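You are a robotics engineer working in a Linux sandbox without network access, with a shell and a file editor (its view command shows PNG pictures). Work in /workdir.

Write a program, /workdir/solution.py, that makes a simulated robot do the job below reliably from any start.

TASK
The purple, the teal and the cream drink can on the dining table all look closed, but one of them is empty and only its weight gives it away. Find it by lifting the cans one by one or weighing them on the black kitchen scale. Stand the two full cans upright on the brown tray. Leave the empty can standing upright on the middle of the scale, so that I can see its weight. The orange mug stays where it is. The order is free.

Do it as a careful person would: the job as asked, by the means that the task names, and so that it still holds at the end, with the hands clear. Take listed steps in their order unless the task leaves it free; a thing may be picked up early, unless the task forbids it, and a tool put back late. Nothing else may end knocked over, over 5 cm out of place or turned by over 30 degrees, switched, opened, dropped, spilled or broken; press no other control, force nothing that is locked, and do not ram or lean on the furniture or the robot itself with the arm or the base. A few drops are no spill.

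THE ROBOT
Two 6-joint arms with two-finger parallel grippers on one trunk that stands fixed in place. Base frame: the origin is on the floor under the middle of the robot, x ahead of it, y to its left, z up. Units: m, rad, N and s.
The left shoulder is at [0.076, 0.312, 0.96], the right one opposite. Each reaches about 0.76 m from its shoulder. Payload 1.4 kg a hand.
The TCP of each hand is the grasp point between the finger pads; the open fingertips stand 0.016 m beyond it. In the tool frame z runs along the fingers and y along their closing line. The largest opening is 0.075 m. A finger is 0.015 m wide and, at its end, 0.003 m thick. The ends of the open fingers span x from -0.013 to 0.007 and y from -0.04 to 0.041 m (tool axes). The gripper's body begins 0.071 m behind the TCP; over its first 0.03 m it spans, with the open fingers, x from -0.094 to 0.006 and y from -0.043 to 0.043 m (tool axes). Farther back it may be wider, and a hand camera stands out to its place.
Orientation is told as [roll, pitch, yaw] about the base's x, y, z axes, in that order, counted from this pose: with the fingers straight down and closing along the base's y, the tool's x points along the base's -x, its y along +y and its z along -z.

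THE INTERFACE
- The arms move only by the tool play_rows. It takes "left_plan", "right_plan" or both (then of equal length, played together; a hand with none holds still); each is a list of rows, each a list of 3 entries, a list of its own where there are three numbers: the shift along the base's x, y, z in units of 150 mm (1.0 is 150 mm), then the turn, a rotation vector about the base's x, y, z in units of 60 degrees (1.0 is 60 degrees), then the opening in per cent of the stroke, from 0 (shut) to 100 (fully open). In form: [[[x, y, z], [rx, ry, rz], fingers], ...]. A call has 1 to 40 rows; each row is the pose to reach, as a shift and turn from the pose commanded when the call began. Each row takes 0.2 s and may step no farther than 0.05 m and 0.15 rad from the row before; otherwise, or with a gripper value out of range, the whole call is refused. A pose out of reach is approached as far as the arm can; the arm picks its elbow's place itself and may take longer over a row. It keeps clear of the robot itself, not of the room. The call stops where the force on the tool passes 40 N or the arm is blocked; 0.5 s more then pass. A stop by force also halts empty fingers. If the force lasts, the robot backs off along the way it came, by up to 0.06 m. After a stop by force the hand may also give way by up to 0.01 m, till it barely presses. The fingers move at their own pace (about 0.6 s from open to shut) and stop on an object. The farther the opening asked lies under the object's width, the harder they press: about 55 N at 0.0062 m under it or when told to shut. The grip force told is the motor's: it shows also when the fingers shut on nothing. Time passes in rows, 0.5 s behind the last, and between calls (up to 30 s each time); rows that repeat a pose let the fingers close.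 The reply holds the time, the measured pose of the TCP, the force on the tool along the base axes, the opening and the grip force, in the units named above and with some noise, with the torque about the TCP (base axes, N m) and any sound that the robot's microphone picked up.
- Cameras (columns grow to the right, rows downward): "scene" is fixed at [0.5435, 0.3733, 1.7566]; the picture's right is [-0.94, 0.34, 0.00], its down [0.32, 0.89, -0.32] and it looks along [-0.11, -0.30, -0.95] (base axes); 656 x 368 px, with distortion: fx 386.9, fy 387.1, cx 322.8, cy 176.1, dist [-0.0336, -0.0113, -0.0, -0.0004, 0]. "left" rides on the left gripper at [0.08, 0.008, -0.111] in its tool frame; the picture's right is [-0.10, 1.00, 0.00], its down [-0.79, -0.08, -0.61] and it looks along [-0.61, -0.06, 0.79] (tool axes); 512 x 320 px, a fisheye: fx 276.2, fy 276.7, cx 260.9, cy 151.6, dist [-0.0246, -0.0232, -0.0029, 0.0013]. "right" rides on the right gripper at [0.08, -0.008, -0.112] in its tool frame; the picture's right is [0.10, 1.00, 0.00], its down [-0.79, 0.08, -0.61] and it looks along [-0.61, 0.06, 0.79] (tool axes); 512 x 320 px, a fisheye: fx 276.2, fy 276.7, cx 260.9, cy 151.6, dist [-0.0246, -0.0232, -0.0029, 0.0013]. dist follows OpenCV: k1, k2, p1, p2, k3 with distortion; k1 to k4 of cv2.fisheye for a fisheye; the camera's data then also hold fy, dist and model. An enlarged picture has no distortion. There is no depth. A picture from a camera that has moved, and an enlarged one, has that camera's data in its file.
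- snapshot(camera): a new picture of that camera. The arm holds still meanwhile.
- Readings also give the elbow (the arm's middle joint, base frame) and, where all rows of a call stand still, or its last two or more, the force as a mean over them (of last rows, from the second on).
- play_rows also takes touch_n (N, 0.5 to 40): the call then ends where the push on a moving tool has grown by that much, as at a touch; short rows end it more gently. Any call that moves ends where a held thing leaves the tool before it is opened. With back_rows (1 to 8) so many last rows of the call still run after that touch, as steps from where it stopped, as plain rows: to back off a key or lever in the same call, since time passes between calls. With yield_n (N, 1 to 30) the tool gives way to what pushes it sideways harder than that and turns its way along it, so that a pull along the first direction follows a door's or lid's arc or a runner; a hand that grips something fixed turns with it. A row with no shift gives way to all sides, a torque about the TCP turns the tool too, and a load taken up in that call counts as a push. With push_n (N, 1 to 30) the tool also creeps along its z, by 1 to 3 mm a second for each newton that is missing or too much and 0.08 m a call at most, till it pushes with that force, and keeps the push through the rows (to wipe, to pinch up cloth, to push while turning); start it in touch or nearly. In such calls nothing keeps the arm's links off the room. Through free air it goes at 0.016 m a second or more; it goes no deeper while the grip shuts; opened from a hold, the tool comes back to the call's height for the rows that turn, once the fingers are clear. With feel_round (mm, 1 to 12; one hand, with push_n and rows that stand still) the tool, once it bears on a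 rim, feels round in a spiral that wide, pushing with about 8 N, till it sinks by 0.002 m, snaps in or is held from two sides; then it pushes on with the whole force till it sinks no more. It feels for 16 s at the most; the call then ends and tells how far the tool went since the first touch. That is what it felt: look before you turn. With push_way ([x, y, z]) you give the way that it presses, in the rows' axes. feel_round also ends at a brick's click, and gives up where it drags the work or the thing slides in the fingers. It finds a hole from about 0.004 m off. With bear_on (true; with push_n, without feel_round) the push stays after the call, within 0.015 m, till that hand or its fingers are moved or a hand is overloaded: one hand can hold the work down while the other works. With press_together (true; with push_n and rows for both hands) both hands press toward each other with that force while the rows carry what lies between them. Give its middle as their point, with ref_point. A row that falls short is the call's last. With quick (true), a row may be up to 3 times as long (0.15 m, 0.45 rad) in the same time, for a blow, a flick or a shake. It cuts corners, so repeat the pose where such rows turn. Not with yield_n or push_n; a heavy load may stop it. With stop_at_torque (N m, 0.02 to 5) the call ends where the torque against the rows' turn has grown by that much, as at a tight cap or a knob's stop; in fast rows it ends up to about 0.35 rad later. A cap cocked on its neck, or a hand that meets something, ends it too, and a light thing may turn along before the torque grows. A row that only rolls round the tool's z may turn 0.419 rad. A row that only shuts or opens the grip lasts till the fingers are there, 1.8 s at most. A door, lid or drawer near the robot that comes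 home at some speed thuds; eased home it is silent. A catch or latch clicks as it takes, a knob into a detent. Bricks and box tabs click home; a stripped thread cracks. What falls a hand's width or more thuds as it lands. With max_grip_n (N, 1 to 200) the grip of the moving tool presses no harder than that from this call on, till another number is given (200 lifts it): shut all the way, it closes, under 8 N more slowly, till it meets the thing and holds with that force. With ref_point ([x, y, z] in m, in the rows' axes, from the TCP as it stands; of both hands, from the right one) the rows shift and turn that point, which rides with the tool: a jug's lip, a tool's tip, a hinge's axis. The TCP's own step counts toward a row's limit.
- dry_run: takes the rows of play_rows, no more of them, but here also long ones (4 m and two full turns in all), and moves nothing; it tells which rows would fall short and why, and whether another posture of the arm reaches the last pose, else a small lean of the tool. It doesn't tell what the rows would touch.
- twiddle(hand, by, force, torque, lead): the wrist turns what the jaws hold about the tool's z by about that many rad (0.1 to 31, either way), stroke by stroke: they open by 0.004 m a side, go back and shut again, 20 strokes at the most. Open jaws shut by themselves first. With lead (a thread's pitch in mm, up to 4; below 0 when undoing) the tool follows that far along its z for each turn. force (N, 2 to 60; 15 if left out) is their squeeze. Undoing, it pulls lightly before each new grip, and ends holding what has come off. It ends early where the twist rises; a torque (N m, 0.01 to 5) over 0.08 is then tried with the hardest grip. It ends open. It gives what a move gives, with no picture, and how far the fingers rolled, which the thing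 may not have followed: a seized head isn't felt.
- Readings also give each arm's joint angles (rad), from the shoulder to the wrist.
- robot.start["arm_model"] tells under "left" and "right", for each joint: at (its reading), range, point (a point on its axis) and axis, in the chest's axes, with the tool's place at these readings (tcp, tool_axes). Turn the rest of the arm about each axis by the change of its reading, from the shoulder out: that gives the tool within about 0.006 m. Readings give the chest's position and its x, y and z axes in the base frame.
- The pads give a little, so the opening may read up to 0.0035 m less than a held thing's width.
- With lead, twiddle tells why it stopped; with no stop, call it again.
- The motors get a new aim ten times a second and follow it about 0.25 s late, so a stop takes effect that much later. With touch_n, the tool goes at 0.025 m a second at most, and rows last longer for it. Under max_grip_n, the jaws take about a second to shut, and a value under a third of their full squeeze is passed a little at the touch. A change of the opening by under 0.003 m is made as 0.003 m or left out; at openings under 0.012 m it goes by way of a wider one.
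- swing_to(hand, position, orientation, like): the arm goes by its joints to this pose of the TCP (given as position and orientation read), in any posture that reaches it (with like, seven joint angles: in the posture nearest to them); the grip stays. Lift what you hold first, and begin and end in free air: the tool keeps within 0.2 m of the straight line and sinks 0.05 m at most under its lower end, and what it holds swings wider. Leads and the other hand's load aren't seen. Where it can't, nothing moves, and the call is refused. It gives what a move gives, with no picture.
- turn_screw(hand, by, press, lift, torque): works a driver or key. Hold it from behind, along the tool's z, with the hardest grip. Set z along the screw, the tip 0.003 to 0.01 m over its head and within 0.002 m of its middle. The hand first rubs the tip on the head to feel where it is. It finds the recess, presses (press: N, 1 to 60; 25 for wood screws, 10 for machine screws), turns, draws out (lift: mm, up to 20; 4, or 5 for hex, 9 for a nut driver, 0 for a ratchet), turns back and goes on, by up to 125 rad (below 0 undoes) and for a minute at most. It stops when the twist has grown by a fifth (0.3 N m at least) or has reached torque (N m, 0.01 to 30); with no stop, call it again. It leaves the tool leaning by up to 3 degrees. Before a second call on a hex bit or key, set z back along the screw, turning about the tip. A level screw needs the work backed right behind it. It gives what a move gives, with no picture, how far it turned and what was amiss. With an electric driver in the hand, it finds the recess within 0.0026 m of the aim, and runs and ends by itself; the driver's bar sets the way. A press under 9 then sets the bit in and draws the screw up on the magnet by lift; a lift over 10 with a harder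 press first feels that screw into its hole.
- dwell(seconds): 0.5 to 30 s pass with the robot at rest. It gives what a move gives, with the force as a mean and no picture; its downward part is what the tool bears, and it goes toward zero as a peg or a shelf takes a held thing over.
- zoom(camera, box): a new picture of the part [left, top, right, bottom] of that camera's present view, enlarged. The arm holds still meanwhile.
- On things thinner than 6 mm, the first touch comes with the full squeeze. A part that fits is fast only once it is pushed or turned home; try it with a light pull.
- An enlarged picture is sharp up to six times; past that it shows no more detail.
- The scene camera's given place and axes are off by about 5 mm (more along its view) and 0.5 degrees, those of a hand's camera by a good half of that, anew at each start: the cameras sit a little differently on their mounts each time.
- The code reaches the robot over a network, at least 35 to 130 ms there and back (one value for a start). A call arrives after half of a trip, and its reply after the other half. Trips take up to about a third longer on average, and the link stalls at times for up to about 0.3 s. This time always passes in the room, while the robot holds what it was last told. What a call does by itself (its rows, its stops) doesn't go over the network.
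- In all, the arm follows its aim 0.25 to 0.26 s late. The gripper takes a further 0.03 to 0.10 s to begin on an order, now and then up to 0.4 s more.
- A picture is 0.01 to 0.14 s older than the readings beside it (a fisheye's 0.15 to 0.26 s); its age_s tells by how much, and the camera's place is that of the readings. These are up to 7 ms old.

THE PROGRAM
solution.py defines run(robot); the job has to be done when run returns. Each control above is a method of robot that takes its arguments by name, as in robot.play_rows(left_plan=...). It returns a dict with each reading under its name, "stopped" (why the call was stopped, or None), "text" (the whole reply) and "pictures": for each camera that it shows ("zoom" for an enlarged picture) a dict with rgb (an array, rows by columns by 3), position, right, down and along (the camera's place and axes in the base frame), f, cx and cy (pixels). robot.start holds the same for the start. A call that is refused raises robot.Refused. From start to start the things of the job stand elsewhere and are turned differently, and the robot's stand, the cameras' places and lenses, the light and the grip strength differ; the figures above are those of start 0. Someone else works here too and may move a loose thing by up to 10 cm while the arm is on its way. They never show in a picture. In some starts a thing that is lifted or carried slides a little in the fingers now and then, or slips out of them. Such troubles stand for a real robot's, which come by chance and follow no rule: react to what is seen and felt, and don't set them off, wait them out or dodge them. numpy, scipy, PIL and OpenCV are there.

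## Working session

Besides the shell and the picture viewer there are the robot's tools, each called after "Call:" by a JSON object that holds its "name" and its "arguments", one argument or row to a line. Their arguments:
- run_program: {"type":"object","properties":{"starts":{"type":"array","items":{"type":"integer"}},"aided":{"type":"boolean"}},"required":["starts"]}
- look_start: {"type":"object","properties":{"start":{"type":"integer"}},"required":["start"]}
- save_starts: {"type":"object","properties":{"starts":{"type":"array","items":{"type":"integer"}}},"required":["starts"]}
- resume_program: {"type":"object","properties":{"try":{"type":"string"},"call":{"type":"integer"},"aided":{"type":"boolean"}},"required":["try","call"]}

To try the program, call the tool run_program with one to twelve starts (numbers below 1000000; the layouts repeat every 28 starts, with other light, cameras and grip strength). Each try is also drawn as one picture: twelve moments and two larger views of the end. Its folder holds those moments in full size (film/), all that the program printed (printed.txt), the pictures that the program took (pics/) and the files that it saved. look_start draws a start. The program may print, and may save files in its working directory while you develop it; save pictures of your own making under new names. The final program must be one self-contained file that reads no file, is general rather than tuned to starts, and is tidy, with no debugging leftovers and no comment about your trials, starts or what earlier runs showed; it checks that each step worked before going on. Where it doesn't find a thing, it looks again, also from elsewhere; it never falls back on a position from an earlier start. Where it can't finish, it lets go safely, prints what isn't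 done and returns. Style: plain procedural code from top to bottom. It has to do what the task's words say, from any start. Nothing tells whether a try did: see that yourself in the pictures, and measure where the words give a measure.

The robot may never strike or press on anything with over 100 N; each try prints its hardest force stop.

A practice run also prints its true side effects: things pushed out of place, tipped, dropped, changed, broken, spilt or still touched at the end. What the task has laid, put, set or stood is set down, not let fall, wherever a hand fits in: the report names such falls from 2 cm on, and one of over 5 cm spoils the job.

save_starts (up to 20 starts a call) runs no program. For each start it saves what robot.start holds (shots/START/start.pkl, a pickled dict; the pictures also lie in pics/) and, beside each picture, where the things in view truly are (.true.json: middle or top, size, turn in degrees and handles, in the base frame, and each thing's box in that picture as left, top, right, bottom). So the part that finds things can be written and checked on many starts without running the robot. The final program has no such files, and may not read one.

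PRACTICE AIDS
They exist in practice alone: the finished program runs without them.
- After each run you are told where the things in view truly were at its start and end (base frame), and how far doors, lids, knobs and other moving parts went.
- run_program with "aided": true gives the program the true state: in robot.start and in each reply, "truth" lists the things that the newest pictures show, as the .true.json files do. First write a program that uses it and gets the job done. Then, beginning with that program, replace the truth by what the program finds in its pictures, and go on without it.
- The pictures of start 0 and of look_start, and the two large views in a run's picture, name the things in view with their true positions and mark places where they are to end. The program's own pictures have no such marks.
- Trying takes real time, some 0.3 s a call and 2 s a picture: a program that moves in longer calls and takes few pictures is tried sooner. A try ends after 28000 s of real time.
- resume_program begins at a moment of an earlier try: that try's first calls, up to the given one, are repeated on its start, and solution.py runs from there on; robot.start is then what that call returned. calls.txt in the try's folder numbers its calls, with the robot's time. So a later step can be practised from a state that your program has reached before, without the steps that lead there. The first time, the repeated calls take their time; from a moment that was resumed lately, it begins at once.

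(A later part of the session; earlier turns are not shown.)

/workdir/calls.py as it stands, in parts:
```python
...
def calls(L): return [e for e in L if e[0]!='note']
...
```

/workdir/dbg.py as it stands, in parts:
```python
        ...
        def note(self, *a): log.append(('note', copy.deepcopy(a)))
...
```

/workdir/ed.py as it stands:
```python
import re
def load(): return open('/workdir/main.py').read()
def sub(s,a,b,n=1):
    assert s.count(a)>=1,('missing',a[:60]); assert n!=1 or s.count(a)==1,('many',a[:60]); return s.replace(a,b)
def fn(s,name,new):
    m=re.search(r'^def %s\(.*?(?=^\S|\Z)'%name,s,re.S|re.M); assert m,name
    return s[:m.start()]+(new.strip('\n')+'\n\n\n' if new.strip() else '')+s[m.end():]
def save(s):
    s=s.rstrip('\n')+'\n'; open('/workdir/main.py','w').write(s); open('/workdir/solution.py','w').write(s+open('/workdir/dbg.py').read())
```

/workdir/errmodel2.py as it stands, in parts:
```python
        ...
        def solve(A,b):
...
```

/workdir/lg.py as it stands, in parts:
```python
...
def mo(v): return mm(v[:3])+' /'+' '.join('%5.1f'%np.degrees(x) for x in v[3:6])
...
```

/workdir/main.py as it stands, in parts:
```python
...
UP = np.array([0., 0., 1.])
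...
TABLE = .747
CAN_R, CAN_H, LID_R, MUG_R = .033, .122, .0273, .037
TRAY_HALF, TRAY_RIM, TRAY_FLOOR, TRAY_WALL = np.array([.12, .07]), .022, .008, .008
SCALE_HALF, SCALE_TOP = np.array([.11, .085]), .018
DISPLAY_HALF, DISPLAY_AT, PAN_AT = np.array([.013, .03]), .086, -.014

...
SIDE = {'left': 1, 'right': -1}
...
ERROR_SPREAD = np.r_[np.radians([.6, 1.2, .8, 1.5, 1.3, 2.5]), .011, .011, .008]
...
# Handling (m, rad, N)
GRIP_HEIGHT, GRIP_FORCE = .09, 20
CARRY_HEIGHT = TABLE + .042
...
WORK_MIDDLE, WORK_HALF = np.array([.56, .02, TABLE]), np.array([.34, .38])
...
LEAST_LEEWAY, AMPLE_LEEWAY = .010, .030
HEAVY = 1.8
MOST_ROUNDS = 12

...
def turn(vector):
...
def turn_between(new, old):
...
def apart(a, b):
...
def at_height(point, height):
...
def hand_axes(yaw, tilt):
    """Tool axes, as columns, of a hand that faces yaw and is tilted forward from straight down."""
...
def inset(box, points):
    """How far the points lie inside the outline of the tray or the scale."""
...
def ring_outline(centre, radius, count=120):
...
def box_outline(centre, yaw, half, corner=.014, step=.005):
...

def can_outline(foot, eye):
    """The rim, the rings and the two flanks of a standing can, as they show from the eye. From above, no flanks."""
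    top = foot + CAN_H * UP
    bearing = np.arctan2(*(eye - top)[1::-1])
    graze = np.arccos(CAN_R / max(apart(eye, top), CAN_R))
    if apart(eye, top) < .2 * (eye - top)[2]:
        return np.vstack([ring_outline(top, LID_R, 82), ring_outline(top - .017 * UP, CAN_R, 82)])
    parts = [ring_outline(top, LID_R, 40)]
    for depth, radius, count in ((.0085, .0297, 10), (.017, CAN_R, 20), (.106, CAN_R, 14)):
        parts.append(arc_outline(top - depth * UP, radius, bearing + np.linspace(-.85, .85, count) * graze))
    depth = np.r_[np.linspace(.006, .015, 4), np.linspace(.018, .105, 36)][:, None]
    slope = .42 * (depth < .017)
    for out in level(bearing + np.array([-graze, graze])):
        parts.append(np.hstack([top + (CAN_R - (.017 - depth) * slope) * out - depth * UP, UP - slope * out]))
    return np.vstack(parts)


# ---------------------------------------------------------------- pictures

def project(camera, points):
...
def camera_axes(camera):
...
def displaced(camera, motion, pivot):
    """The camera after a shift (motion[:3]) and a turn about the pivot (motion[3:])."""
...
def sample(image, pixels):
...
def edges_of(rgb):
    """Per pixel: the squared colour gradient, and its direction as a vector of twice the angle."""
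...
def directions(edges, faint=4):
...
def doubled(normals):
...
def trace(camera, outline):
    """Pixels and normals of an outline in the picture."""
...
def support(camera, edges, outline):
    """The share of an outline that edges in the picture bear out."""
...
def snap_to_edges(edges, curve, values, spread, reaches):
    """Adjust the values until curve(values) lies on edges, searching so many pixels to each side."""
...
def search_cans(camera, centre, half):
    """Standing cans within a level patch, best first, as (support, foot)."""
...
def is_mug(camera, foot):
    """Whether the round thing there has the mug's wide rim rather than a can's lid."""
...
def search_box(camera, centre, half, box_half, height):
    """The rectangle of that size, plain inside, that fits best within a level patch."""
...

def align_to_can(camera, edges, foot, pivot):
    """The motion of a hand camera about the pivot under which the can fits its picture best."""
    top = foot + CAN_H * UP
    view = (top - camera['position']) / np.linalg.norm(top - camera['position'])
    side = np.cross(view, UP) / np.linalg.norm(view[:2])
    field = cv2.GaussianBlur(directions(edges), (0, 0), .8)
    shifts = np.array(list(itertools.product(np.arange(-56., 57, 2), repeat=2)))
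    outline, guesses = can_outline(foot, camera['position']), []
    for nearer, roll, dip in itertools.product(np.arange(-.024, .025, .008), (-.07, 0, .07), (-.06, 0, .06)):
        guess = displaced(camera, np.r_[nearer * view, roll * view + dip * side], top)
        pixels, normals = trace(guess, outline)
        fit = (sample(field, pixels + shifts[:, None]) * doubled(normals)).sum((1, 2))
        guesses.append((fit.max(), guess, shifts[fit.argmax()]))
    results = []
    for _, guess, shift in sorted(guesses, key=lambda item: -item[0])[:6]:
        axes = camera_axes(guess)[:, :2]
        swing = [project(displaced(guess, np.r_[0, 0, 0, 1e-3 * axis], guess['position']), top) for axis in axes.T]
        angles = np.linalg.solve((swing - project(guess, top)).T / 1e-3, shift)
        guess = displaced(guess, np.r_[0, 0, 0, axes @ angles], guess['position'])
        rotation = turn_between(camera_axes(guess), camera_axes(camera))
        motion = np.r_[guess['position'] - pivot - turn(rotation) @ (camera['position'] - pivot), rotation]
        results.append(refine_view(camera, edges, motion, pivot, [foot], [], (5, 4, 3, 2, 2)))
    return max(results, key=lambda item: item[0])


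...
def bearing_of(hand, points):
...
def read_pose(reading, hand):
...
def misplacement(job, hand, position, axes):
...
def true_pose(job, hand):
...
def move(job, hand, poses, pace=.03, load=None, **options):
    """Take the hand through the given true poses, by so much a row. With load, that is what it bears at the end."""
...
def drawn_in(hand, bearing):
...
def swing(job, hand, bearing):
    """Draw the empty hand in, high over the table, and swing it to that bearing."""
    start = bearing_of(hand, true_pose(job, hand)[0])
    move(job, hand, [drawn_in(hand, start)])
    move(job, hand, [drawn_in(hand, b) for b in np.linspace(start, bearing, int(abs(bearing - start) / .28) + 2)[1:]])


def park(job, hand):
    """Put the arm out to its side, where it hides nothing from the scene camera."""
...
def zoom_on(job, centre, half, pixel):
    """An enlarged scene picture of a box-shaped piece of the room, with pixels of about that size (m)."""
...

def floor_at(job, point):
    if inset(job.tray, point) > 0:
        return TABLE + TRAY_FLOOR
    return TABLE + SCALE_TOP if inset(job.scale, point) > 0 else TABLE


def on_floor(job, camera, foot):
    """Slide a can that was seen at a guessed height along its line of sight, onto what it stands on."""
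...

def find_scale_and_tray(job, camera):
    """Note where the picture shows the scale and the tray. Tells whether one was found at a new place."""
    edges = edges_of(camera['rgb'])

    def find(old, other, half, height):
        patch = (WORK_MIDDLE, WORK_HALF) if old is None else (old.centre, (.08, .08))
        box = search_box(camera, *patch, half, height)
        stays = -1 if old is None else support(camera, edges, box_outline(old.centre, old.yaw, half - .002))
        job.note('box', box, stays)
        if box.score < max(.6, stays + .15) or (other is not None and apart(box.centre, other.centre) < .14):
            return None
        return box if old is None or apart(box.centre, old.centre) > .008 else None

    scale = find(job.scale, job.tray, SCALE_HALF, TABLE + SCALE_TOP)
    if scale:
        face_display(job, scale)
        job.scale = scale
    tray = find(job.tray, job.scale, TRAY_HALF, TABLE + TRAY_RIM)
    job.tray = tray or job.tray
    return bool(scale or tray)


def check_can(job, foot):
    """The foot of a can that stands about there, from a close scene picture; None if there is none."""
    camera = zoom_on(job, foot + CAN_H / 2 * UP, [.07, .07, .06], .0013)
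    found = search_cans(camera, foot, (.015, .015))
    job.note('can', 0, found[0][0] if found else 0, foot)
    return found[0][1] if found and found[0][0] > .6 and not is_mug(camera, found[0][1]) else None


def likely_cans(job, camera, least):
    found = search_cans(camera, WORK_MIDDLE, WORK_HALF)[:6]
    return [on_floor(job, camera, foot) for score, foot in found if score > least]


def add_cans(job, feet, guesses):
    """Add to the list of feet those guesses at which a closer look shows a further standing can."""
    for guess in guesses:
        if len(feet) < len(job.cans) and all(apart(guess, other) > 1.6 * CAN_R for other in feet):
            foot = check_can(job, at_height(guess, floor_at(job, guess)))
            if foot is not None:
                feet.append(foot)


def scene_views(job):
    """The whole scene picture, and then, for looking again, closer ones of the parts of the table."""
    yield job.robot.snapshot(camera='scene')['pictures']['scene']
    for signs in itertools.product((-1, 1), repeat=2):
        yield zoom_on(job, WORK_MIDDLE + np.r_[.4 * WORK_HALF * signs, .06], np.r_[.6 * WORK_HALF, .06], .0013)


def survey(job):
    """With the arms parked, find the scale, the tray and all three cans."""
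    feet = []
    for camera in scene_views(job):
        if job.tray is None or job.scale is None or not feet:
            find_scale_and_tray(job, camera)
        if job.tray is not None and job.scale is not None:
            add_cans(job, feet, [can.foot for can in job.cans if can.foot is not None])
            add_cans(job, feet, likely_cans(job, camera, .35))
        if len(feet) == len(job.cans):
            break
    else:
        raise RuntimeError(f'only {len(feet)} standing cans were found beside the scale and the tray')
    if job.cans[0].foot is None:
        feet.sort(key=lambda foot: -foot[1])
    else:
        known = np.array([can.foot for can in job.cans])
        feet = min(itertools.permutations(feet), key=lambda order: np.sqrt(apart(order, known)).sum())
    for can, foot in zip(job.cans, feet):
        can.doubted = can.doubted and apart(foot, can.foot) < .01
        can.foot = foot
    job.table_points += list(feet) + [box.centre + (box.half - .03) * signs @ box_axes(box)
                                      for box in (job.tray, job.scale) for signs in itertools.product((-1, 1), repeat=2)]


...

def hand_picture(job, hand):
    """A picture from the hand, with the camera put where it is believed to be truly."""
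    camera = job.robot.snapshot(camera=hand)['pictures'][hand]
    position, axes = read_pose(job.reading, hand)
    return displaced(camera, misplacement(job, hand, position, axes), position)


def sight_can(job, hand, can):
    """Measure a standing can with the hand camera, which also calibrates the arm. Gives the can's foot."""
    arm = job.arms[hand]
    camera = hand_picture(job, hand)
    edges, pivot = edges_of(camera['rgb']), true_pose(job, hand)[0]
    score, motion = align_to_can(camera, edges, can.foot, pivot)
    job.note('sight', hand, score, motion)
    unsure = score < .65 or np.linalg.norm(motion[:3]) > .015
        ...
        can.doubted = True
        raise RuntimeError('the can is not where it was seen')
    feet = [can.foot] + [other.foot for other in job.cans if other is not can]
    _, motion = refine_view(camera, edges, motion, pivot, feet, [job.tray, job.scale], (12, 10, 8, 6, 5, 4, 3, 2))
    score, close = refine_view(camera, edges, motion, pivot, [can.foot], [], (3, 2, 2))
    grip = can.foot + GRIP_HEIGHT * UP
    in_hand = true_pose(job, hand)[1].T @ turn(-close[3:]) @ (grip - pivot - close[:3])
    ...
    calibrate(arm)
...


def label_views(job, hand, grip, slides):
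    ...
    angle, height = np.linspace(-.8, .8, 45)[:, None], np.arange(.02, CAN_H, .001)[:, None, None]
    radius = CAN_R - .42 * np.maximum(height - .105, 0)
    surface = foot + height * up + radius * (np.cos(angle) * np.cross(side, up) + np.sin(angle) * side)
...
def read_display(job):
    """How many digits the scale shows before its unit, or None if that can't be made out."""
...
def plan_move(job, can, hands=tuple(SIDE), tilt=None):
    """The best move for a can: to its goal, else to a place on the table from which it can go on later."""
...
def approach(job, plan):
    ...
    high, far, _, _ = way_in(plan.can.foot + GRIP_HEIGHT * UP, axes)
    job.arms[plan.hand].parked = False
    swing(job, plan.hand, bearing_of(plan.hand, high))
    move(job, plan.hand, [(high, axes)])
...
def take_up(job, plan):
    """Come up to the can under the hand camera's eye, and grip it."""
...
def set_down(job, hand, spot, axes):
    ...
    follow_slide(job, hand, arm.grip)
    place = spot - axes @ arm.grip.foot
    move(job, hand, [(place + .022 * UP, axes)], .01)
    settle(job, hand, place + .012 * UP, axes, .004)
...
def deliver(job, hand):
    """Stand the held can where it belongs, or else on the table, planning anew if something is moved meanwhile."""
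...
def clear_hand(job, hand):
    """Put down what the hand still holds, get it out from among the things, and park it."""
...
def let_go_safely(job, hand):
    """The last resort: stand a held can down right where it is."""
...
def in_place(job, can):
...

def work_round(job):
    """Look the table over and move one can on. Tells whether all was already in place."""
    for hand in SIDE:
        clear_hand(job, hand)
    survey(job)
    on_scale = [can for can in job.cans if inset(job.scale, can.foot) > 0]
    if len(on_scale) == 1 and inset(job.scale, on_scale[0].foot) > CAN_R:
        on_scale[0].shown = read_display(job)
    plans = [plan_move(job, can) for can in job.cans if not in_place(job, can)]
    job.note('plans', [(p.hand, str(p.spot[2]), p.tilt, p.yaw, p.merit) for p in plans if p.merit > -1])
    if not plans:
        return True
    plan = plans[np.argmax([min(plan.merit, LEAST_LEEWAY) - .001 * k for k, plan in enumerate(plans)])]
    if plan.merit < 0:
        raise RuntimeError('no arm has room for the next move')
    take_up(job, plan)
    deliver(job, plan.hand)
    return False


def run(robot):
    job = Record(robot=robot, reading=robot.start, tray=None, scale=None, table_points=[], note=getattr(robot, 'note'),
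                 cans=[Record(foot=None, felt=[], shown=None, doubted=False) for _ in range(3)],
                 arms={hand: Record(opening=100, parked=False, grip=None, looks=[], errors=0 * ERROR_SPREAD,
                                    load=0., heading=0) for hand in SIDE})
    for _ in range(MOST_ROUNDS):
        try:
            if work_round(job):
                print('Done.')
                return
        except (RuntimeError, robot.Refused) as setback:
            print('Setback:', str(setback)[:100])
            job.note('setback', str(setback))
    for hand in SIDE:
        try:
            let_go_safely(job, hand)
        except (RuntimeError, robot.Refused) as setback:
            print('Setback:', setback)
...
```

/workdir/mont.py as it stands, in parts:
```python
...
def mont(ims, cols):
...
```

View /workdir/pics/z3.png

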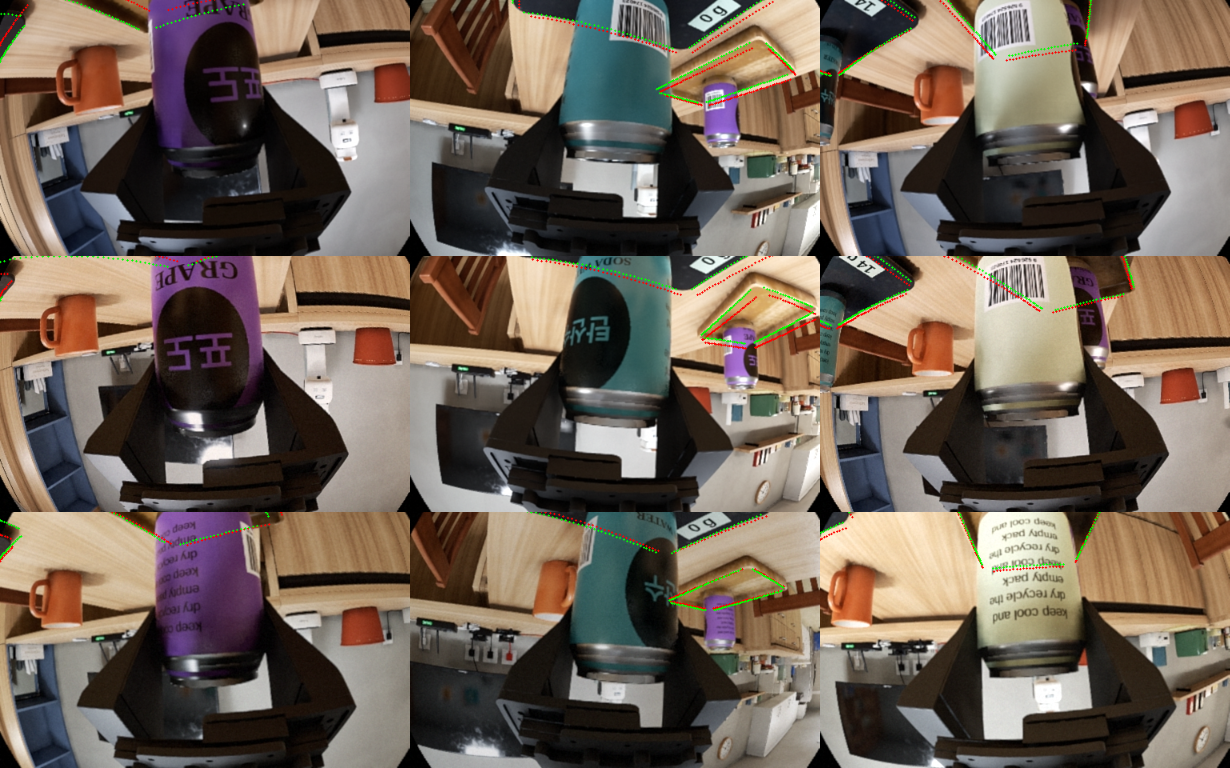

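```bash
cd /workdir && cat > e6.py <<'EOF'
from ed import *
s=load()
s=sub(s,"def can_outline(foot, eye):",'''def top_outline(foot):
    return np.vstack([ring_outline(foot + CAN_H * UP, LID_R, 82), ring_outline(foot + BODY_H * UP, CAN_R, 82)])


def can_outline(foot, eye):''')
s=sub(s,"        return np.vstack([ring_outline(top, LID_R, 82), ring_outline(top - .017 * UP, CAN_R, 82)])\n","        return top_outline(foot)\n")
s=sub(s,"CAN_R, CAN_H, LID_R, MUG_R = .033, .122, .0273, .037","CAN_R, CAN_H, BODY_H, LID_R, MUG_R = .033, .122, .105, .0273, .037")
s=sub(s,"np.maximum(height - .105, 0)","np.maximum(height - BODY_H, 0)")
s=fn(s,'check_can','''
def check_can(job, foot):
    """The foot of a can that stands about there, from a close scene picture; None if there is none."""
    camera = zoom_on(job, foot + CAN_H / 2 * UP, [.07, .07, .06], .0013)
    for score, found in search_cans(camera, foot, (.025, .025))[:1]:
        score = (score + support(camera, edges_of(camera['rgb']), top_outline(found))) / 2
        job.note('can', 0, score, foot)
        if score > .6 and not is_mug(camera, found):
            return found
    return None
''')
s=sub(s,".086, -.014",".086, -.018")
s=sub(s,"    place = spot - axes @ arm.grip.foot\n","    place = spot - axes @ arm.grip.foot + OVERSHOOT * np.cross(UP, axes[:, 1])\n")
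s=sub(s,"GRIP_HEIGHT, GRIP_FORCE = .09, 20","GRIP_HEIGHT, GRIP_FORCE, OVERSHOOT = .09, 20, .004")
save(s)
EOF
python e6.py; cat > slips.py <<'EOF'
import sys,glob
from calls import *
from main import *
for d in sorted(sum([glob.glob(f'runs/{int(r):03d}_*') for r in sys.argv[1:]],[])):
    C=calls(load(d[5:8],d.split('start')[1])); t0=None; lost=False
    for n,e in enumerate(C):
        if e[0]!='play_rows': continue
        h='left' if 'left_plan' in e[1] else 'right'; r=e[2]; p=np.array(r[h+'_position'])
        if 'max_grip_n' in e[1] and e[1][h+'_plan'][0][2]==0: t0,p0,w,lost=r['time_s'],p,r[h+'_grip_width'],False
        if r['stopped'] and 'left the tool' in r['stopped'] and not lost:
            lost=True
            g=lambda x:min([np.array(t['centre']) for t in x[2].get('truth',[]) if t['name'].endswith(' can')] or [0*p],key=lambda c:apart(c,p))
            print(d[5:],n,'t+%.1f d %.3f w%.4f'%(r['time_s']-t0,apart(p,p0),w),p,g(e),g(C[n+1]),g(C[min(n+5,len(C)-1)]))
EOF
python slips.py 6 7 8 9 10
```

```text
007_start3 114 t+10.8 d 0.113 w0.0659 [0.512 0.133 0.881] [0.449 0.115 0.808] [0.449 0.115 0.808] [0.449 0.115 0.808]
007_start6 22 t+3.8 d 0.020 w0.0651 [0.512 0.112 0.91 ] [0.491 0.125 0.808] [0.491 0.125 0.808] [0.491 0.125 0.808]
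007_start8 117 t+9.0 d 0.088 w0.0651 [ 0.434 -0.161  0.896] [ 0.397 -0.19   0.808] [ 0.397 -0.19   0.808] [ 0.397 -0.19   0.808]
008_start8 110 t+5.9 d 0.009 w0.0653 [ 0.353 -0.228  0.917] [ 0.353 -0.207  0.808] [ 0.353 -0.207  0.808] [ 0.353 -0.207  0.808]
008_start8 139 t+8.2 d 0.074 w0.0650 [ 0.382 -0.155  0.915] [ 0.365 -0.175  0.808] [ 0.365 -0.175  0.808] [ 0.246 -0.272  0.038]
009_start3 108 t+10.5 d 0.133 w0.0652 [0.541 0.006 0.902] [ 0.511 -0.028  0.808] [ 0.511 -0.028  0.808] [ 0.511 -0.028  0.808]
009_start3 137 t+9.8 d 0.032 w0.0655 [ 0.537 -0.003  0.893] [ 0.513 -0.007  0.808] [ 0.513 -0.007  0.808] [ 0.513 -0.007  0.808]
010_start36 29 t+3.8 d 0.012 w0.0658 [0.348 0.139 0.885] [0.331 0.152 0.808] [0.331 0.152 0.808] [0.331 0.152 0.808]
```

```bash
cd /workdir && cat > e7.py <<'EOF'
from ed import *
s=load()
s=sub(s,"# ---------------------------------------------------------------- pictures",'''def rim_outline(box):
    return box_outline(box.centre, box.yaw, box.half - .002)


def outline_of(feet, boxes, eye):
    return np.vstack([can_outline(foot, eye) for foot in feet] + [rim_outline(box) for box in boxes])


# ---------------------------------------------------------------- pictures''')
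s=fn(s,'align_to_can','''
def align_view(camera, edges, pivot, feet, boxes):
    """The motion of a hand camera about the pivot under which cans and boxes fit its picture, and how well."""
    outline = outline_of(feet, boxes, camera['position'])
    middle = outline[:, :3].mean(0)
    view = (middle - camera['position']) / np.linalg.norm(middle - camera['position'])
    side = np.cross(view, UP) / np.linalg.norm(view[:2])
    field = cv2.GaussianBlur(directions(edges), (0, 0), .8)
    shifts = np.array(list(itertools.product(np.arange(-56., 57, 2), repeat=2)))
    guesses, results = [], []
    for nearer, roll, dip in itertools.product(np.arange(-.024, .025, .008), (-.07, 0, .07), (-.06, 0, .06)):
        guess = displaced(camera, np.r_[nearer * view, roll * view + dip * side], middle)
        pixels, normals = trace(guess, outline)
        fit = (sample(field, pixels + shifts[:, None]) * doubled(normals)).sum((1, 2))
        guesses.append((fit.max(), guess, shifts[fit.argmax()]))
    for _, guess, shift in sorted(guesses, key=lambda item: -item[0])[:6]:
        axes, eye = camera_axes(guess)[:, :2], guess['position']
        swung = [project(displaced(guess, np.r_[0, 0, 0, 1e-3 * axis], eye), middle) for axis in axes.T]
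        angles = np.linalg.solve((swung - project(guess, middle)).T / 1e-3, shift)
        rotation = turn_between(turn(axes @ angles) @ camera_axes(guess), camera_axes(camera))
        motion = np.r_[eye - pivot - turn(rotation) @ (camera['position'] - pivot), rotation]
        results.append(refine_view(camera, edges, pivot, feet, boxes, motion, (5, 4, 3, 2, 2)))
    return max(results, key=lambda item: item[1])
''')
s=fn(s,'refine_view','''
def refine_view(camera, edges, pivot, feet, boxes, motion, reaches):
    """The same, starting from a motion that is nearly right."""
    def seen(motion):
        moved = displaced(camera, motion, pivot)
        return moved, outline_of(feet, boxes, moved['position'])

    motion = snap_to_edges(edges, lambda motion: trace(*seen(motion)), motion, np.repeat([.015, .07], 3), reaches)
    moved, outline = seen(motion)
    return motion, support(moved, edges, outline)
''')
s=sub(s,"    score, motion = align_to_can(camera, edges, can.foot, pivot)","    motion, score = align_view(camera, edges, pivot, [can.foot], [])")
s=sub(s,'''    feet = [can.foot] + [other.foot for other in job.cans if other is not can]
    _, motion = refine_view(camera, edges, motion, pivot, feet, [job.tray, job.scale], (12, 10, 8, 6, 5, 4, 3, 2))
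    score, close = refine_view(camera, edges, motion, pivot, [can.foot], [], (3, 2, 2))
''','''    feet, boxes = [other.foot for other in job.cans], [job.tray, job.scale]
    motion, _ = refine_view(camera, edges, pivot, feet, boxes, motion, (12, 10, 8, 6, 5, 4, 3, 2))
    close, score = refine_view(camera, edges, pivot, [can.foot], [], motion, (3, 2, 2))
''')
s=sub(s,"support(camera, edges, box_outline(old.centre, old.yaw, half - .002))","support(camera, edges, rim_outline(old))")
s=fn(s,'likely_cans','''
def likely_cans(job, camera, least):
    found = search_cans(camera, WORK_MIDDLE, WORK_HALF)[:6]
    return [on_floor(job, camera, foot) for score, foot in found if score > least and not is_mug(camera, foot)]
''')
s=fn(s,'add_cans','''
def add_cans(job, feet, guesses, sure=False):
    """Add further standing cans to the list of feet: those guesses that are sure or that a closer look bears out."""
    for guess in guesses:
        if len(feet) < len(job.cans) and all(apart(guess, other) > 1.6 * CAN_R for other in feet):
            foot = check_can(job, at_height(guess, floor_at(job, guess)))
            if foot is not None or sure:
                feet.append(guess if foot is None else foot)
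''')
hp='''
def hand_picture(job, hand):
    """A picture from the hand, with the camera put where it is believed to be truly."""
    camera = job.robot.snapshot(camera=hand)['pictures'][hand]
    position, axes = read_pose(job.reading, hand)
    return displaced(camera, misplacement(job, hand, position, axes), position)
'''
s=fn(s,'hand_picture','')
s=fn(s,'scene_views',hp+'''

def overlook(job, hand, feet):
    """A picture of the table from the raised hand, lined up with the things already found."""
    bearing = bearing_of(hand, WORK_MIDDLE)
    swing(job, hand, bearing)
    move(job, hand, [(drawn_in(hand, bearing)[0], hand_axes(bearing, 0))])
    camera, pivot = hand_picture(job, hand), true_pose(job, hand)[0]
    park(job, hand)
    boxes = [box for box in (job.tray, job.scale) if box]
    if boxes:
        camera = displaced(camera, align_view(camera, edges_of(camera['rgb']), pivot, feet, boxes)[0], pivot)
    return camera


def views(job, feet):
    """The whole scene picture. Then, for looking again, closer ones of parts of it, and one from each hand."""
    yield job.robot.snapshot(camera='scene')['pictures']['scene'], False
    for signs in itertools.product((-1, 1), repeat=2):
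        yield zoom_on(job, WORK_MIDDLE + np.r_[.4 * WORK_HALF * signs, .06], np.r_[.6 * WORK_HALF, .06], .0013), False
    for hand in SIDE:
        yield overlook(job, hand, feet), True
''')
s=sub(s,'''    for camera in scene_views(job):
        if job.tray is None or job.scale is None or not feet:
            find_scale_and_tray(job, camera)
        if job.tray is not None and job.scale is not None:
            add_cans(job, feet, [can.foot for can in job.cans if can.foot is not None])
            add_cans(job, feet, likely_cans(job, camera, .35))
        if len(feet) == len(job.cans):
            break
    else:
        raise RuntimeError(f'only {len(feet)} standing cans were found beside the scale and the tray')
''','''    for k, (camera, from_hand) in enumerate(views(job, feet)):
        if k == 0 or not (job.tray and job.scale):
            find_scale_and_tray(job, camera)
        if job.tray and job.scale:
            add_cans(job, feet, [can.foot for can in job.cans if k == 0 and can.foot is not None])
            add_cans(job, feet, likely_cans(job, camera, .55 if from_hand else .35), sure=from_hand)
        if len(feet) == len(job.cans):
            break
    else:
        raise RuntimeError(f'only {len(feet)} of the cans were found standing' if job.tray and job.scale else
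                           'the scale and the tray were not both found')
''')
s=sub(s,"    job.arms[plan.hand].parked = False\n","")
s=sub(s,'''    start = bearing_of(hand, true_pose(job, hand)[0])
''','''    job.arms[hand].parked = False
    start = bearing_of(hand, true_pose(job, hand)[0])
''')
save(s)
EOF
python e7.py; cat > dbg_look.py <<'EOF'


def run(robot):
    job = Record(robot=robot, reading=robot.start, tray=None, scale=None, table_points=[], note=getattr(robot, 'note'),
                 cans=[Record(foot=None, felt=[], shown=None, doubted=False) for _ in range(3)],
                 arms={hand: Record(opening=100, parked=False, grip=None, looks=[], errors=0 * ERROR_SPREAD,
                                    load=0., heading=0) for hand in SIDE})
    for hand in SIDE: park(job, hand)
    survey(job)
    for hand in SIDE:
        for b in (0, -.3*SIDE[hand]):
            bearing = bearing_of(hand, WORK_MIDDLE) + b
            swing(job, hand, bearing)
            move(job, hand, [(drawn_in(hand, bearing)[0], hand_axes(bearing, 0))])
            job.note('over', hand, b, hand_picture(job, hand), true_pose(job, hand)[0], job.tray, job.scale, [c.foot for c in job.cans])
        park(job, hand)
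EOF
cat main.py dbg_look.py dbg.py > solution.py
```

```text
(no output)
```

Call:
{"name": "run_program", "arguments": {
  "starts": [1,3,35,49],
  "aided": true
}}

```text
start 1: the program ran to its end; ended at 46 s after 29 calls; force stops 0; side effects: none; picture: runs/011_start1/film.png
truly, at the start (base frame, m): drink can middle [0.367, 0.144, 0.808], turned 137.0 degrees; amenity tray middle [0.698, 0.111, 0.758], turned -176.0 degrees; drink can middle [0.36, -0.101, 0.808], turned -168.0 degrees; empty can middle [0.395, 0.021, 0.808], turned 94.0 degrees; kitchen scale pan top [0.63, -0.181, 0.765], turned 180.0 degrees; kitchen scale tare button middle [0.575, -0.077, 0.766], slid to -0.0 (shut 0.0, open 0.002)
truly, at the end (base frame, m): drink can middle [0.367, 0.144, 0.808], turned 137.0 degrees; amenity tray middle [0.698, 0.111, 0.758], turned -176.0 degrees; drink can middle [0.36, -0.101, 0.808], turned -168.0 degrees; empty can middle [0.395, 0.021, 0.808], turned 94.0 degrees; kitchen scale pan top [0.63, -0.181, 0.765], turned 180.0 degrees
truly, parts that move: kitchen scale tare button slides from 0 (shut) to 2 (open) mm: -0 at the start, -0 to -0 on the way, -0 at the end

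start 3: the program ran to its end; ended at 51 s after 29 calls; force stops 0; side effects: none; picture: runs/011_start3/film.png
truly, at the start (base frame, m): drink can middle [0.364, 0.114, 0.808], turned 86.0 degrees; amenity tray middle [0.66, 0.15, 0.758], turned -1.0 degrees; drink can middle [0.472, -0.122, 0.808], turned -109.0 degrees; empty can middle [0.413, -0.003, 0.808], turned -56.0 degrees; kitchen scale pan top [0.63, -0.131, 0.765], turned 180.0 degrees; kitchen scale tare button middle [0.575, -0.027, 0.766], slid to -0.0 (shut 0.0, open 0.002); kitchen scale middle [0.63, -0.113, 0.756], turned 180.0 degrees
truly, at the end (base frame, m): drink can middle [0.364, 0.114, 0.808], turned 86.0 degrees; amenity tray middle [0.66, 0.15, 0.758], turned -1.0 degrees; drink can middle [0.472, -0.122, 0.808], turned -109.0 degrees; empty can middle [0.413, -0.003, 0.808], turned -56.0 degrees; kitchen scale pan top [0.63, -0.131, 0.765], turned 180.0 degrees
truly, parts that move: kitchen scale tare button slides from 0 (shut) to 2 (open) mm: -0 at the start, -0 to -0 on the way, -0 at the end

start 35: the program ran to its end; ended at 48 s after 29 calls; force stops 0; side effects: none; picture: runs/011_start35/film.png
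truly, at the start (base frame, m): drink can middle [0.455, 0.067, 0.808], turned -42.0 degrees; amenity tray middle [0.751, 0.093, 0.758], turned -157.0 degrees; drink can middle [0.441, -0.196, 0.808], turned 139.0 degrees; empty can middle [0.465, -0.046, 0.808], turned -18.0 degrees; kitchen scale pan top [0.63, -0.181, 0.765], turned 180.0 degrees; kitchen scale tare button middle [0.575, -0.077, 0.766], slid to -0.0 (shut 0.0, open 0.002); kitchen scale middle [0.63, -0.163, 0.756], turned 180.0 degrees
truly, at the end (base frame, m): drink can middle [0.455, 0.067, 0.808], turned -42.0 degrees; amenity tray middle [0.751, 0.093, 0.758], turned -157.0 degrees; drink can middle [0.441, -0.196, 0.808], turned 139.0 degrees; empty can middle [0.465, -0.046, 0.808], turned -18.0 degrees; kitchen scale pan top [0.63, -0.181, 0.765], turned 180.0 degrees
truly, parts that move: kitchen scale tare button slides from 0 (shut) to 2 (open) mm: -0 at the start, -0 to -0 on the way, -0 at the end

start 49: the program ran to its end; ended at 47 s after 29 calls; force stops 0; side effects: none; picture: runs/011_start49/film.png
truly, at the start (base frame, m): drink can middle [0.414, 0.251, 0.808], turned -17.0 degrees; amenity tray middle [0.68, 0.233, 0.758], turned -4.0 degrees; drink can middle [0.427, -0.09, 0.808], turned -82.0 degrees; empty can middle [0.315, 0.116, 0.808], turned -132.0 degrees; kitchen scale pan top [0.58, -0.081, 0.765], turned 180.0 degrees; kitchen scale tare button middle [0.525, 0.023, 0.766], slid to -0.0 (shut 0.0, open 0.002); kitchen scale middle [0.58, -0.063, 0.756], turned 180.0 degrees
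truly, at the end (base frame, m): drink can middle [0.414, 0.251, 0.808], turned -17.0 degrees; amenity tray middle [0.68, 0.233, 0.758], turned -4.0 degrees; drink can middle [0.427, -0.09, 0.808], turned -82.0 degrees; empty can middle [0.315, 0.116, 0.808], turned -132.0 degrees; kitchen scale pan top [0.58, -0.081, 0.765], turned 180.0 degrees
truly, parts that move: kitchen scale tare button slides from 0 (shut) to 2 (open) mm: -0 at the start, -0 to -0 on the way, -0 at the end
```

```bash
cd /workdir && cat > ov.py <<'EOF'
import glob,time
from calls import *
from main import *
from mont import mont
ims=[]
for d in sorted(glob.glob('runs/011_*')):
    s=d.split('start')[1]
    for e in load(11,s):
        if e[0]=='note' and e[1][0]=='over':
            _,h,b,cam,pivot,tray,scale,feet=e[1]; job=Record(tray=tray,scale=scale)
            t=time.time(); m,sc=align_view(cam,edges_of(cam['rgb']),pivot,feet[:2],[tray,scale]); c=displaced(cam,m,pivot)
            F=search_cans(c,WORK_MIDDLE,WORK_HALF)[:5]
            print(s,h,b,'%.2f'%sc,mo(m),' '.join('%.2f(%.0f%s)'%(q,1e3*apart(on_floor(job,c,f),feet).min(),'M'*is_mug(c,f)) for q,f in F),'box',*['%.2f(%.0f)'%(x.score,1e3*apart(x.centre,y.centre)) for y in (tray,scale) for x in [search_box(cam,WORK_MIDDLE,WORK_HALF,y.half,y.centre[2])]],'%.1fs'%(time.time()-t))
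            im=cam['rgb'][...,::-1].copy()
            for p in project(c,outline_of(feet,[tray,scale],c['position'])[:,:3]): cv2.circle(im,tuple(int(v) for v in p),0,(0,255,0),-1)
            if s in('1','49'): ims.append(cv2.resize(im,None,fx=.62,fy=.62,interpolation=cv2.INTER_AREA))
cv2.imwrite('pics/z3.png',mont(ims,4))
EOF
python ov.py
```

```text
Traceback (most recent call last):
  File "/workdir/ov.py", line 13, in <module>
    print(s,h,b,'%.2f'%sc,mo(m),' '.join('%.2f(%.0f%s)'%(q,1e3*apart(on_floor(job,c,f),feet).min(),'M'*is_mug(c,f)) for q,f in F),'box',*['%.2f(%.0f)'%(x.score,1e3*apart(x.centre,y.centre)) for y in (tray,scale) for x in [search_box(cam,WORK_MIDDLE,WORK_HALF,y.half,y.centre[2])]],'%.1fs'%(time.time()-t))
                                ~~~~~~~~^^^^^^^^^^^^^^^^^^^^^^^^^^^^^^^^^^^^^^^^^^^^^^^^^^^^^^^^^^^^^^^^^^^^^^^^^^^^^^^^^^^^^^^^^
  File "/workdir/ov.py", line 13, in <genexpr>
    print(s,h,b,'%.2f'%sc,mo(m),' '.join('%.2f(%.0f%s)'%(q,1e3*apart(on_floor(job,c,f),feet).min(),'M'*is_mug(c,f)) for q,f in F),'box',*['%.2f(%.0f)'%(x.score,1e3*apart(x.centre,y.centre)) for y in (tray,scale) for x in [search_box(cam,WORK_MIDDLE,WORK_HALF,y.half,y.centre[2])]],'%.1fs'%(time.time()-t))
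                                                                                                   ~~~^~~~~~~~~~~~
TypeError: can't multiply sequence by non-int of type 'numpy.bool'
```

View /workdir/pics/z3.png

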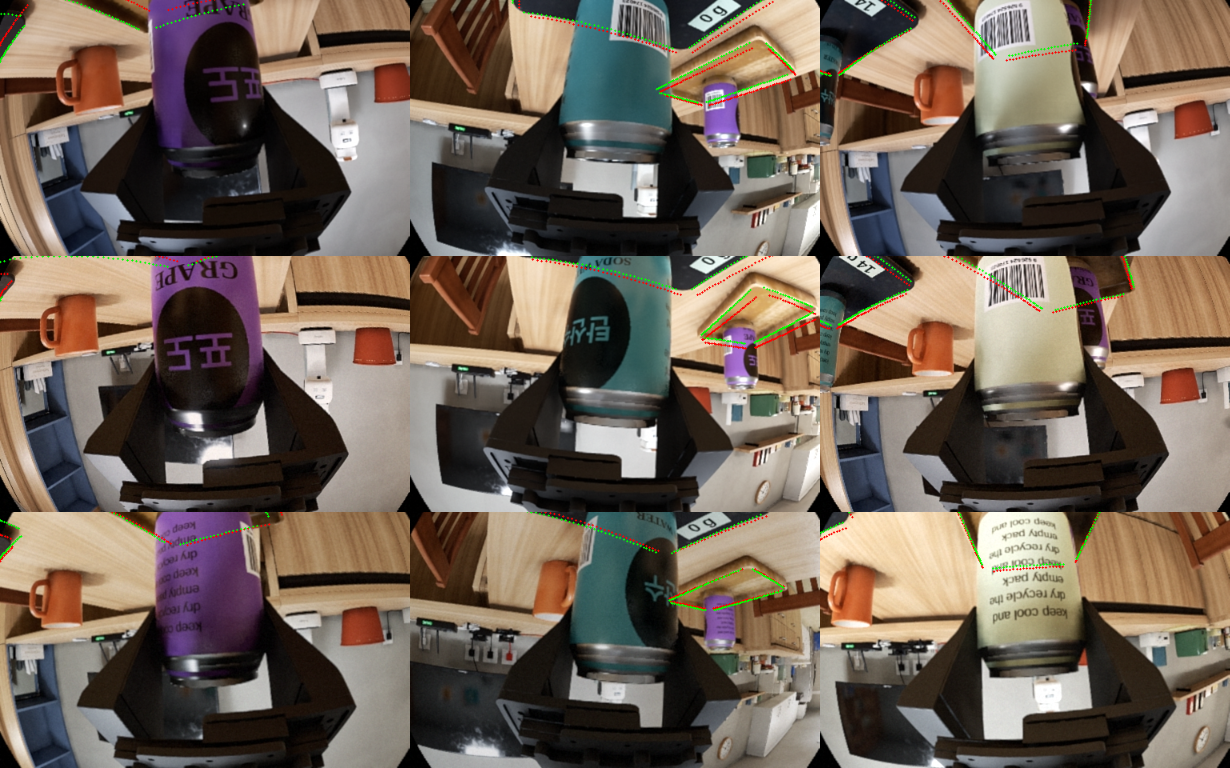

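```bash
cd /workdir && sed -i "s/'M'\*is_mug(c,f)/'M'*int(is_mug(c,f))/; s#pics/z3.png#pics/ov.png#" ov.py && python ov.py
```

```text
1 left 0 0.61    5   15    4 /  1.8   1.9   0.4 0.79(1) 0.60(1) 0.39(4) 0.28(63) 0.25(152) box 0.56(289) 0.78(454) 4.4s
1 left -0.3 0.61    1   20    2 /  1.4  -0.1   0.6 0.81(1) 0.78(1) 0.76(6) 0.28(71) 0.26(67) box 0.55(225) 0.58(440) 4.3s
1 right 0 0.61   -1   14   -4 /  3.6  -3.3  -1.0 0.81(2) 0.54(7) 0.41(9) 0.33(387) 0.27(64) box 0.50(89) 0.64(42) 4.5s
1 right 0.3 0.64   -6   14   -1 /  4.7  -2.7  -1.1 0.77(3) 0.76(1) 0.75(2) 0.58(447) 0.41(249) box 0.56(326) 0.91(39) 4.4s
3 left 0 0.73    3   -4   -5 / -2.5  -3.2  -2.1 0.87(0) 0.82(1) 0.31(277) 0.29(142) 0.27(105) box 0.49(46) 0.58(67) 4.2s
3 left -0.3 0.61   -4   -7   -1 / -4.0  -2.6  -2.2 0.76(0) 0.66(13) 0.55(5) 0.30(183) 0.26(68) box 0.75(50) 0.61(312) 4.2s
3 right 0 0.56    1    2   -2 / -0.0  -0.3   0.3 0.83(0) 0.52(2) 0.31(72) 0.30(219) 0.25(122) box 0.61(13) 0.55(262) 4.2s
3 right 0.3 0.57    1    4   -2 / -0.8  -1.1   0.3 0.79(2) 0.76(1) 0.58(341) 0.54(0) 0.28(72) box 0.50(317) 0.59(21) 4.1s
35 left 0 0.60    0   -1   -6 / -2.1  -0.6  -1.9 0.79(0) 0.71(2) 0.39(104) 0.38(143) 0.34(60) box 0.55(595) 0.62(489) 4.2s
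35 left -0.3 0.58   -5   -6   -2 / -1.3  -0.3  -1.2 0.72(3) 0.66(3) 0.51(4) 0.30(98) 0.24(74) box 0.63(27) 0.57(492) 4.1s
35 right 0 0.64   -3   -4   -1 /  0.3  -3.0   1.0 0.77(2) 0.74(1) 0.72(2) 0.35(73) 0.24(65) box 0.51(363) 0.51(33) 4.1s
35 right 0.3 0.55    1    2    9 / -0.7  -1.8   1.5 0.80(7) 0.77(0) 0.57(359) 0.52(1) 0.44(264) box 0.54(320) 0.73(44) 4.2s
49 left 0 0.71   -1    0   -1 / -3.0  -3.5   2.3 0.81(0) 0.78(1) 0.35(168) 0.34(474) 0.21(293) box 0.51(649) 0.56(394) 4.3s
49 left -0.3 0.70   -5   -6   -3 / -3.1  -2.9   2.9 0.83(1) 0.73(1) 0.72(4) 0.24(65) 0.23(167) box 0.73(18) 0.50(300) 4.4s
49 right 0 0.40   11    3    1 /  1.1  -1.9   6.0 0.74(7) 0.53(0) 0.50(72) 0.48(174) 0.42(131) box 0.55(77) 0.51(310) 4.2s
49 right 0.3 0.59    4   11   -2 /  0.8  -2.4   5.0 0.80(0) 0.78(2) 0.67(0) 0.61(344) 0.36(137) box 0.54(317) 0.55(62) 4.2s
```

View /workdir/pics/ov.png

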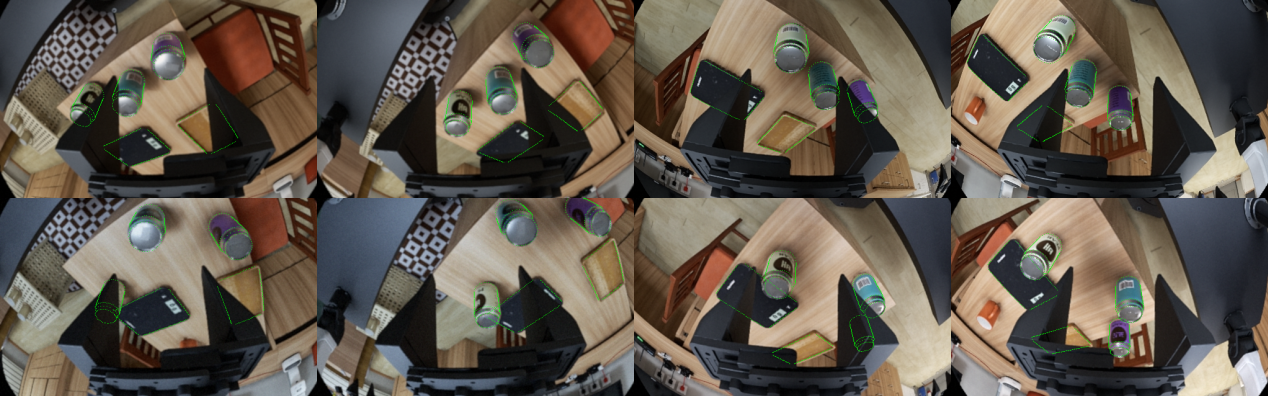

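```bash
cd /workdir && cat > e8.py <<'EOF'
from ed import *
s=load()
s=fn(s,'overlook','''
def overlook(job, hand, bearing, feet):
    """A picture of the table from the raised hand, lined up with the things already found."""
    swing(job, hand, bearing)
    move(job, hand, [(drawn_in(hand, bearing)[0], hand_axes(bearing, 0))])
    camera, pivot = hand_picture(job, hand), true_pose(job, hand)[0]
    park(job, hand)
    boxes = [box for box in (job.tray, job.scale) if box]
    if feet or boxes:
        camera = displaced(camera, align_view(camera, edges_of(camera['rgb']), pivot, feet, boxes)[0], pivot)
    return camera
''')
s=fn(s,'views','''
def views(job, feet):
    """The whole scene picture. Then, for looking again, closer ones of parts of it, and some from the hands."""
    yield job.robot.snapshot(camera='scene')['pictures']['scene'], False
    for signs in itertools.product((-1, 1), repeat=2):
        yield zoom_on(job, WORK_MIDDLE + np.r_[.4 * WORK_HALF * signs, .06], np.r_[.6 * WORK_HALF, .06], .0013), False
    for inward, hand in itertools.product((.3, 0), SIDE):
        yield overlook(job, hand, bearing_of(hand, WORK_MIDDLE) - inward * SIDE[hand], feet), True
''')
s=fn(s,'floor_at','''
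def floor_at(job, point):
    if job.tray and inset(job.tray, point) > 0:
        return TABLE + TRAY_FLOOR
    return TABLE + SCALE_TOP if job.scale and inset(job.scale, point) > 0 else TABLE
''')
s=sub(s,'''            find_scale_and_tray(job, camera)
        if job.tray and job.scale:
            add_cans(job, feet, [can.foot for can in job.cans if k == 0 and can.foot is not None])
            add_cans(job, feet, likely_cans(job, camera, .55 if from_hand else .35), sure=from_hand)
        if len(feet) == len(job.cans):
            break
''','''            find_scale_and_tray(job, camera, .8 if from_hand else .6)
        add_cans(job, feet, [can.foot for can in job.cans if k == 0 and can.foot is not None])
        add_cans(job, feet, likely_cans(job, camera, .65 if from_hand else .35), sure=from_hand)
        if job.tray and job.scale and len(feet) == len(job.cans):
            break
''')
s=sub(s,"def find_scale_and_tray(job, camera):","def find_scale_and_tray(job, camera, least=.6):")
s=sub(s,"if box.score < max(.6, stays + .15)","if box.score < max(least, stays + .15)")
s=fn(s,'likely_cans','''
def likely_cans(job, camera, least):
    found = search_cans(camera, WORK_MIDDLE, WORK_HALF)[:6]
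    return [on_floor(job, camera, foot) for score, foot in found if score > least]
''')
save(s)
EOF
python e8.py; sed -i 's/search_box(cam,/search_box(c,/' ov.py; python ov.py | sed 's/.*box/box/' | paste - - - -
```

```text
box 0.57(307) 0.72(480) 4.3s	box 0.54(230) 0.65(471) 4.1s	box 0.68(4) 0.68(4) 4.0s	box 0.58(293) 0.92(2) 4.2s
box 0.50(16) 0.76(3) 4.0s	box 0.79(0) 0.63(273) 3.9s	box 0.61(12) 0.55(250) 4.0s	box 0.47(309) 0.58(10) 3.9s
box 0.52(104) 0.67(476) 4.0s	box 0.63(4) 0.51(295) 4.1s	box 0.52(345) 0.57(0) 4.1s	box 0.58(289) 0.78(2) 4.2s
box 0.52(665) 0.75(2) 4.2s	box 0.73(2) 0.45(509) 4.7s	box 0.51(507) 0.58(310) 4.5s	box 0.54(153) 0.58(12) 4.6s
```

```bash
cd /workdir && cat > e9.py <<'EOF'
from ed import *
s=load()
s=sub(s,".8 if from_hand else .6",".75 if from_hand else .6")
s=fn(s,'goal_of','''
def heaviness(can):
    """Above 0 for a can that seems full, below 0 for one that seems empty, 0 for one not yet weighed."""
    felt = np.mean(can.felt) - HEAVY if can.felt else 0
    return felt + (3 * np.mean([1 if digits > 2 else -1 for digits in can.shown]) if can.shown else 0)


def goal_of(job, can):
    """'scale' for the can that is most likely the empty one, else 'tray'."""
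    weighed = any(other.felt for other in job.cans)
    return 'scale' if weighed and can is min(job.cans, key=heaviness) else 'tray'
''')
s=fn(s,'work_round','''
def work_round(job):
    """Look the table over, read the scale, and move one can on unless all are in place."""
    for hand in SIDE:
        clear_hand(job, hand)
    survey(job)
    on_scale = [can for can in job.cans if inset(job.scale, can.foot) > 0]
    if len(on_scale) == 1 and inset(job.scale, on_scale[0].foot) > CAN_R:
        digits = read_display(job)
        if digits:
            on_scale[0].shown.append(digits)
    job.undone = [can for can in job.cans if not in_place(job, can)]
    if job.undone:
        plans = [plan_move(job, can) for can in job.undone]
        job.note('plans', [(p.hand, str(p.spot[2]), p.tilt, p.yaw, p.merit) for p in plans if p.merit > -1])
        plan = plans[np.argmax([min(plan.merit, LEAST_LEEWAY) - .001 * k for k, plan in enumerate(plans)])]
        if plan.merit < 0:
            raise RuntimeError('no arm has room for the next move')
        take_up(job, plan)
        deliver(job, plan.hand)


def give_up(job):
    for hand in SIDE:
        try:
            let_go_safely(job, hand)
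        except (RuntimeError, job.robot.Refused) as setback:
            print('Setback:', setback)
    goals = [goal_of(job, can) for can in job.undone]
    if not any(can.felt for can in job.cans):
        print('Not done: no can has been weighed or put in its place.')
        return
    if 'scale' in goals:
        print('Not done: the empty can was not seen standing on the middle of the scale.')
    if 'tray' in goals:
        print(f"Not done: {goals.count('tray')} of the full cans not seen standing on the tray.")
''')
s=fn(s,'run','''
def run(robot):
    cans = [Record(foot=None, felt=[], shown=[], doubted=False) for _ in range(3)]
    arms = {hand: Record(opening=100, parked=False, grip=None, looks=[], errors=0 * ERROR_SPREAD, load=0., heading=0)
            for hand in SIDE}
    job = Record(robot=robot, reading=robot.start, arms=arms, cans=cans, undone=cans, tray=None, scale=None,
                 table_points=[], note=getattr(robot, 'note'))
    setbacks = 0
    for _ in range(MOST_ROUNDS):
        try:
            work_round(job)
            setbacks = 0
        except (RuntimeError, robot.Refused) as setback:
            print('Setback:', str(setback)[:100])
            job.note('setback', str(setback))
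            setbacks += 1
        if not job.undone:
            print('Done: the full cans stand on the tray and the empty one on the scale.')
            return
        if setbacks == MOST_SETBACKS:
            break
    give_up(job)
''')
s=sub(s,"MOST_ROUNDS = 12","MOST_ROUNDS, MOST_SETBACKS = 20, 6")
save(s)
EOF
python e9.py; sed -i 's/shown=None/shown=[]/' offl.py
cat > dbg_heft.py <<'EOF'


_heft = heft
_count = [0]
def heft(job, hand, axes):
    w = _heft(job, hand, axes); _count[0] += 1
    mode = job.robot.start['left_position'][2] > .99
    if mode and _count[0] == 1: return .2
    if not mode and _count[0] == 2: return 2.2
    return w
EOF
cat main.py dbg_heft.py dbg.py > solution.py
```

```text
(no output)
```

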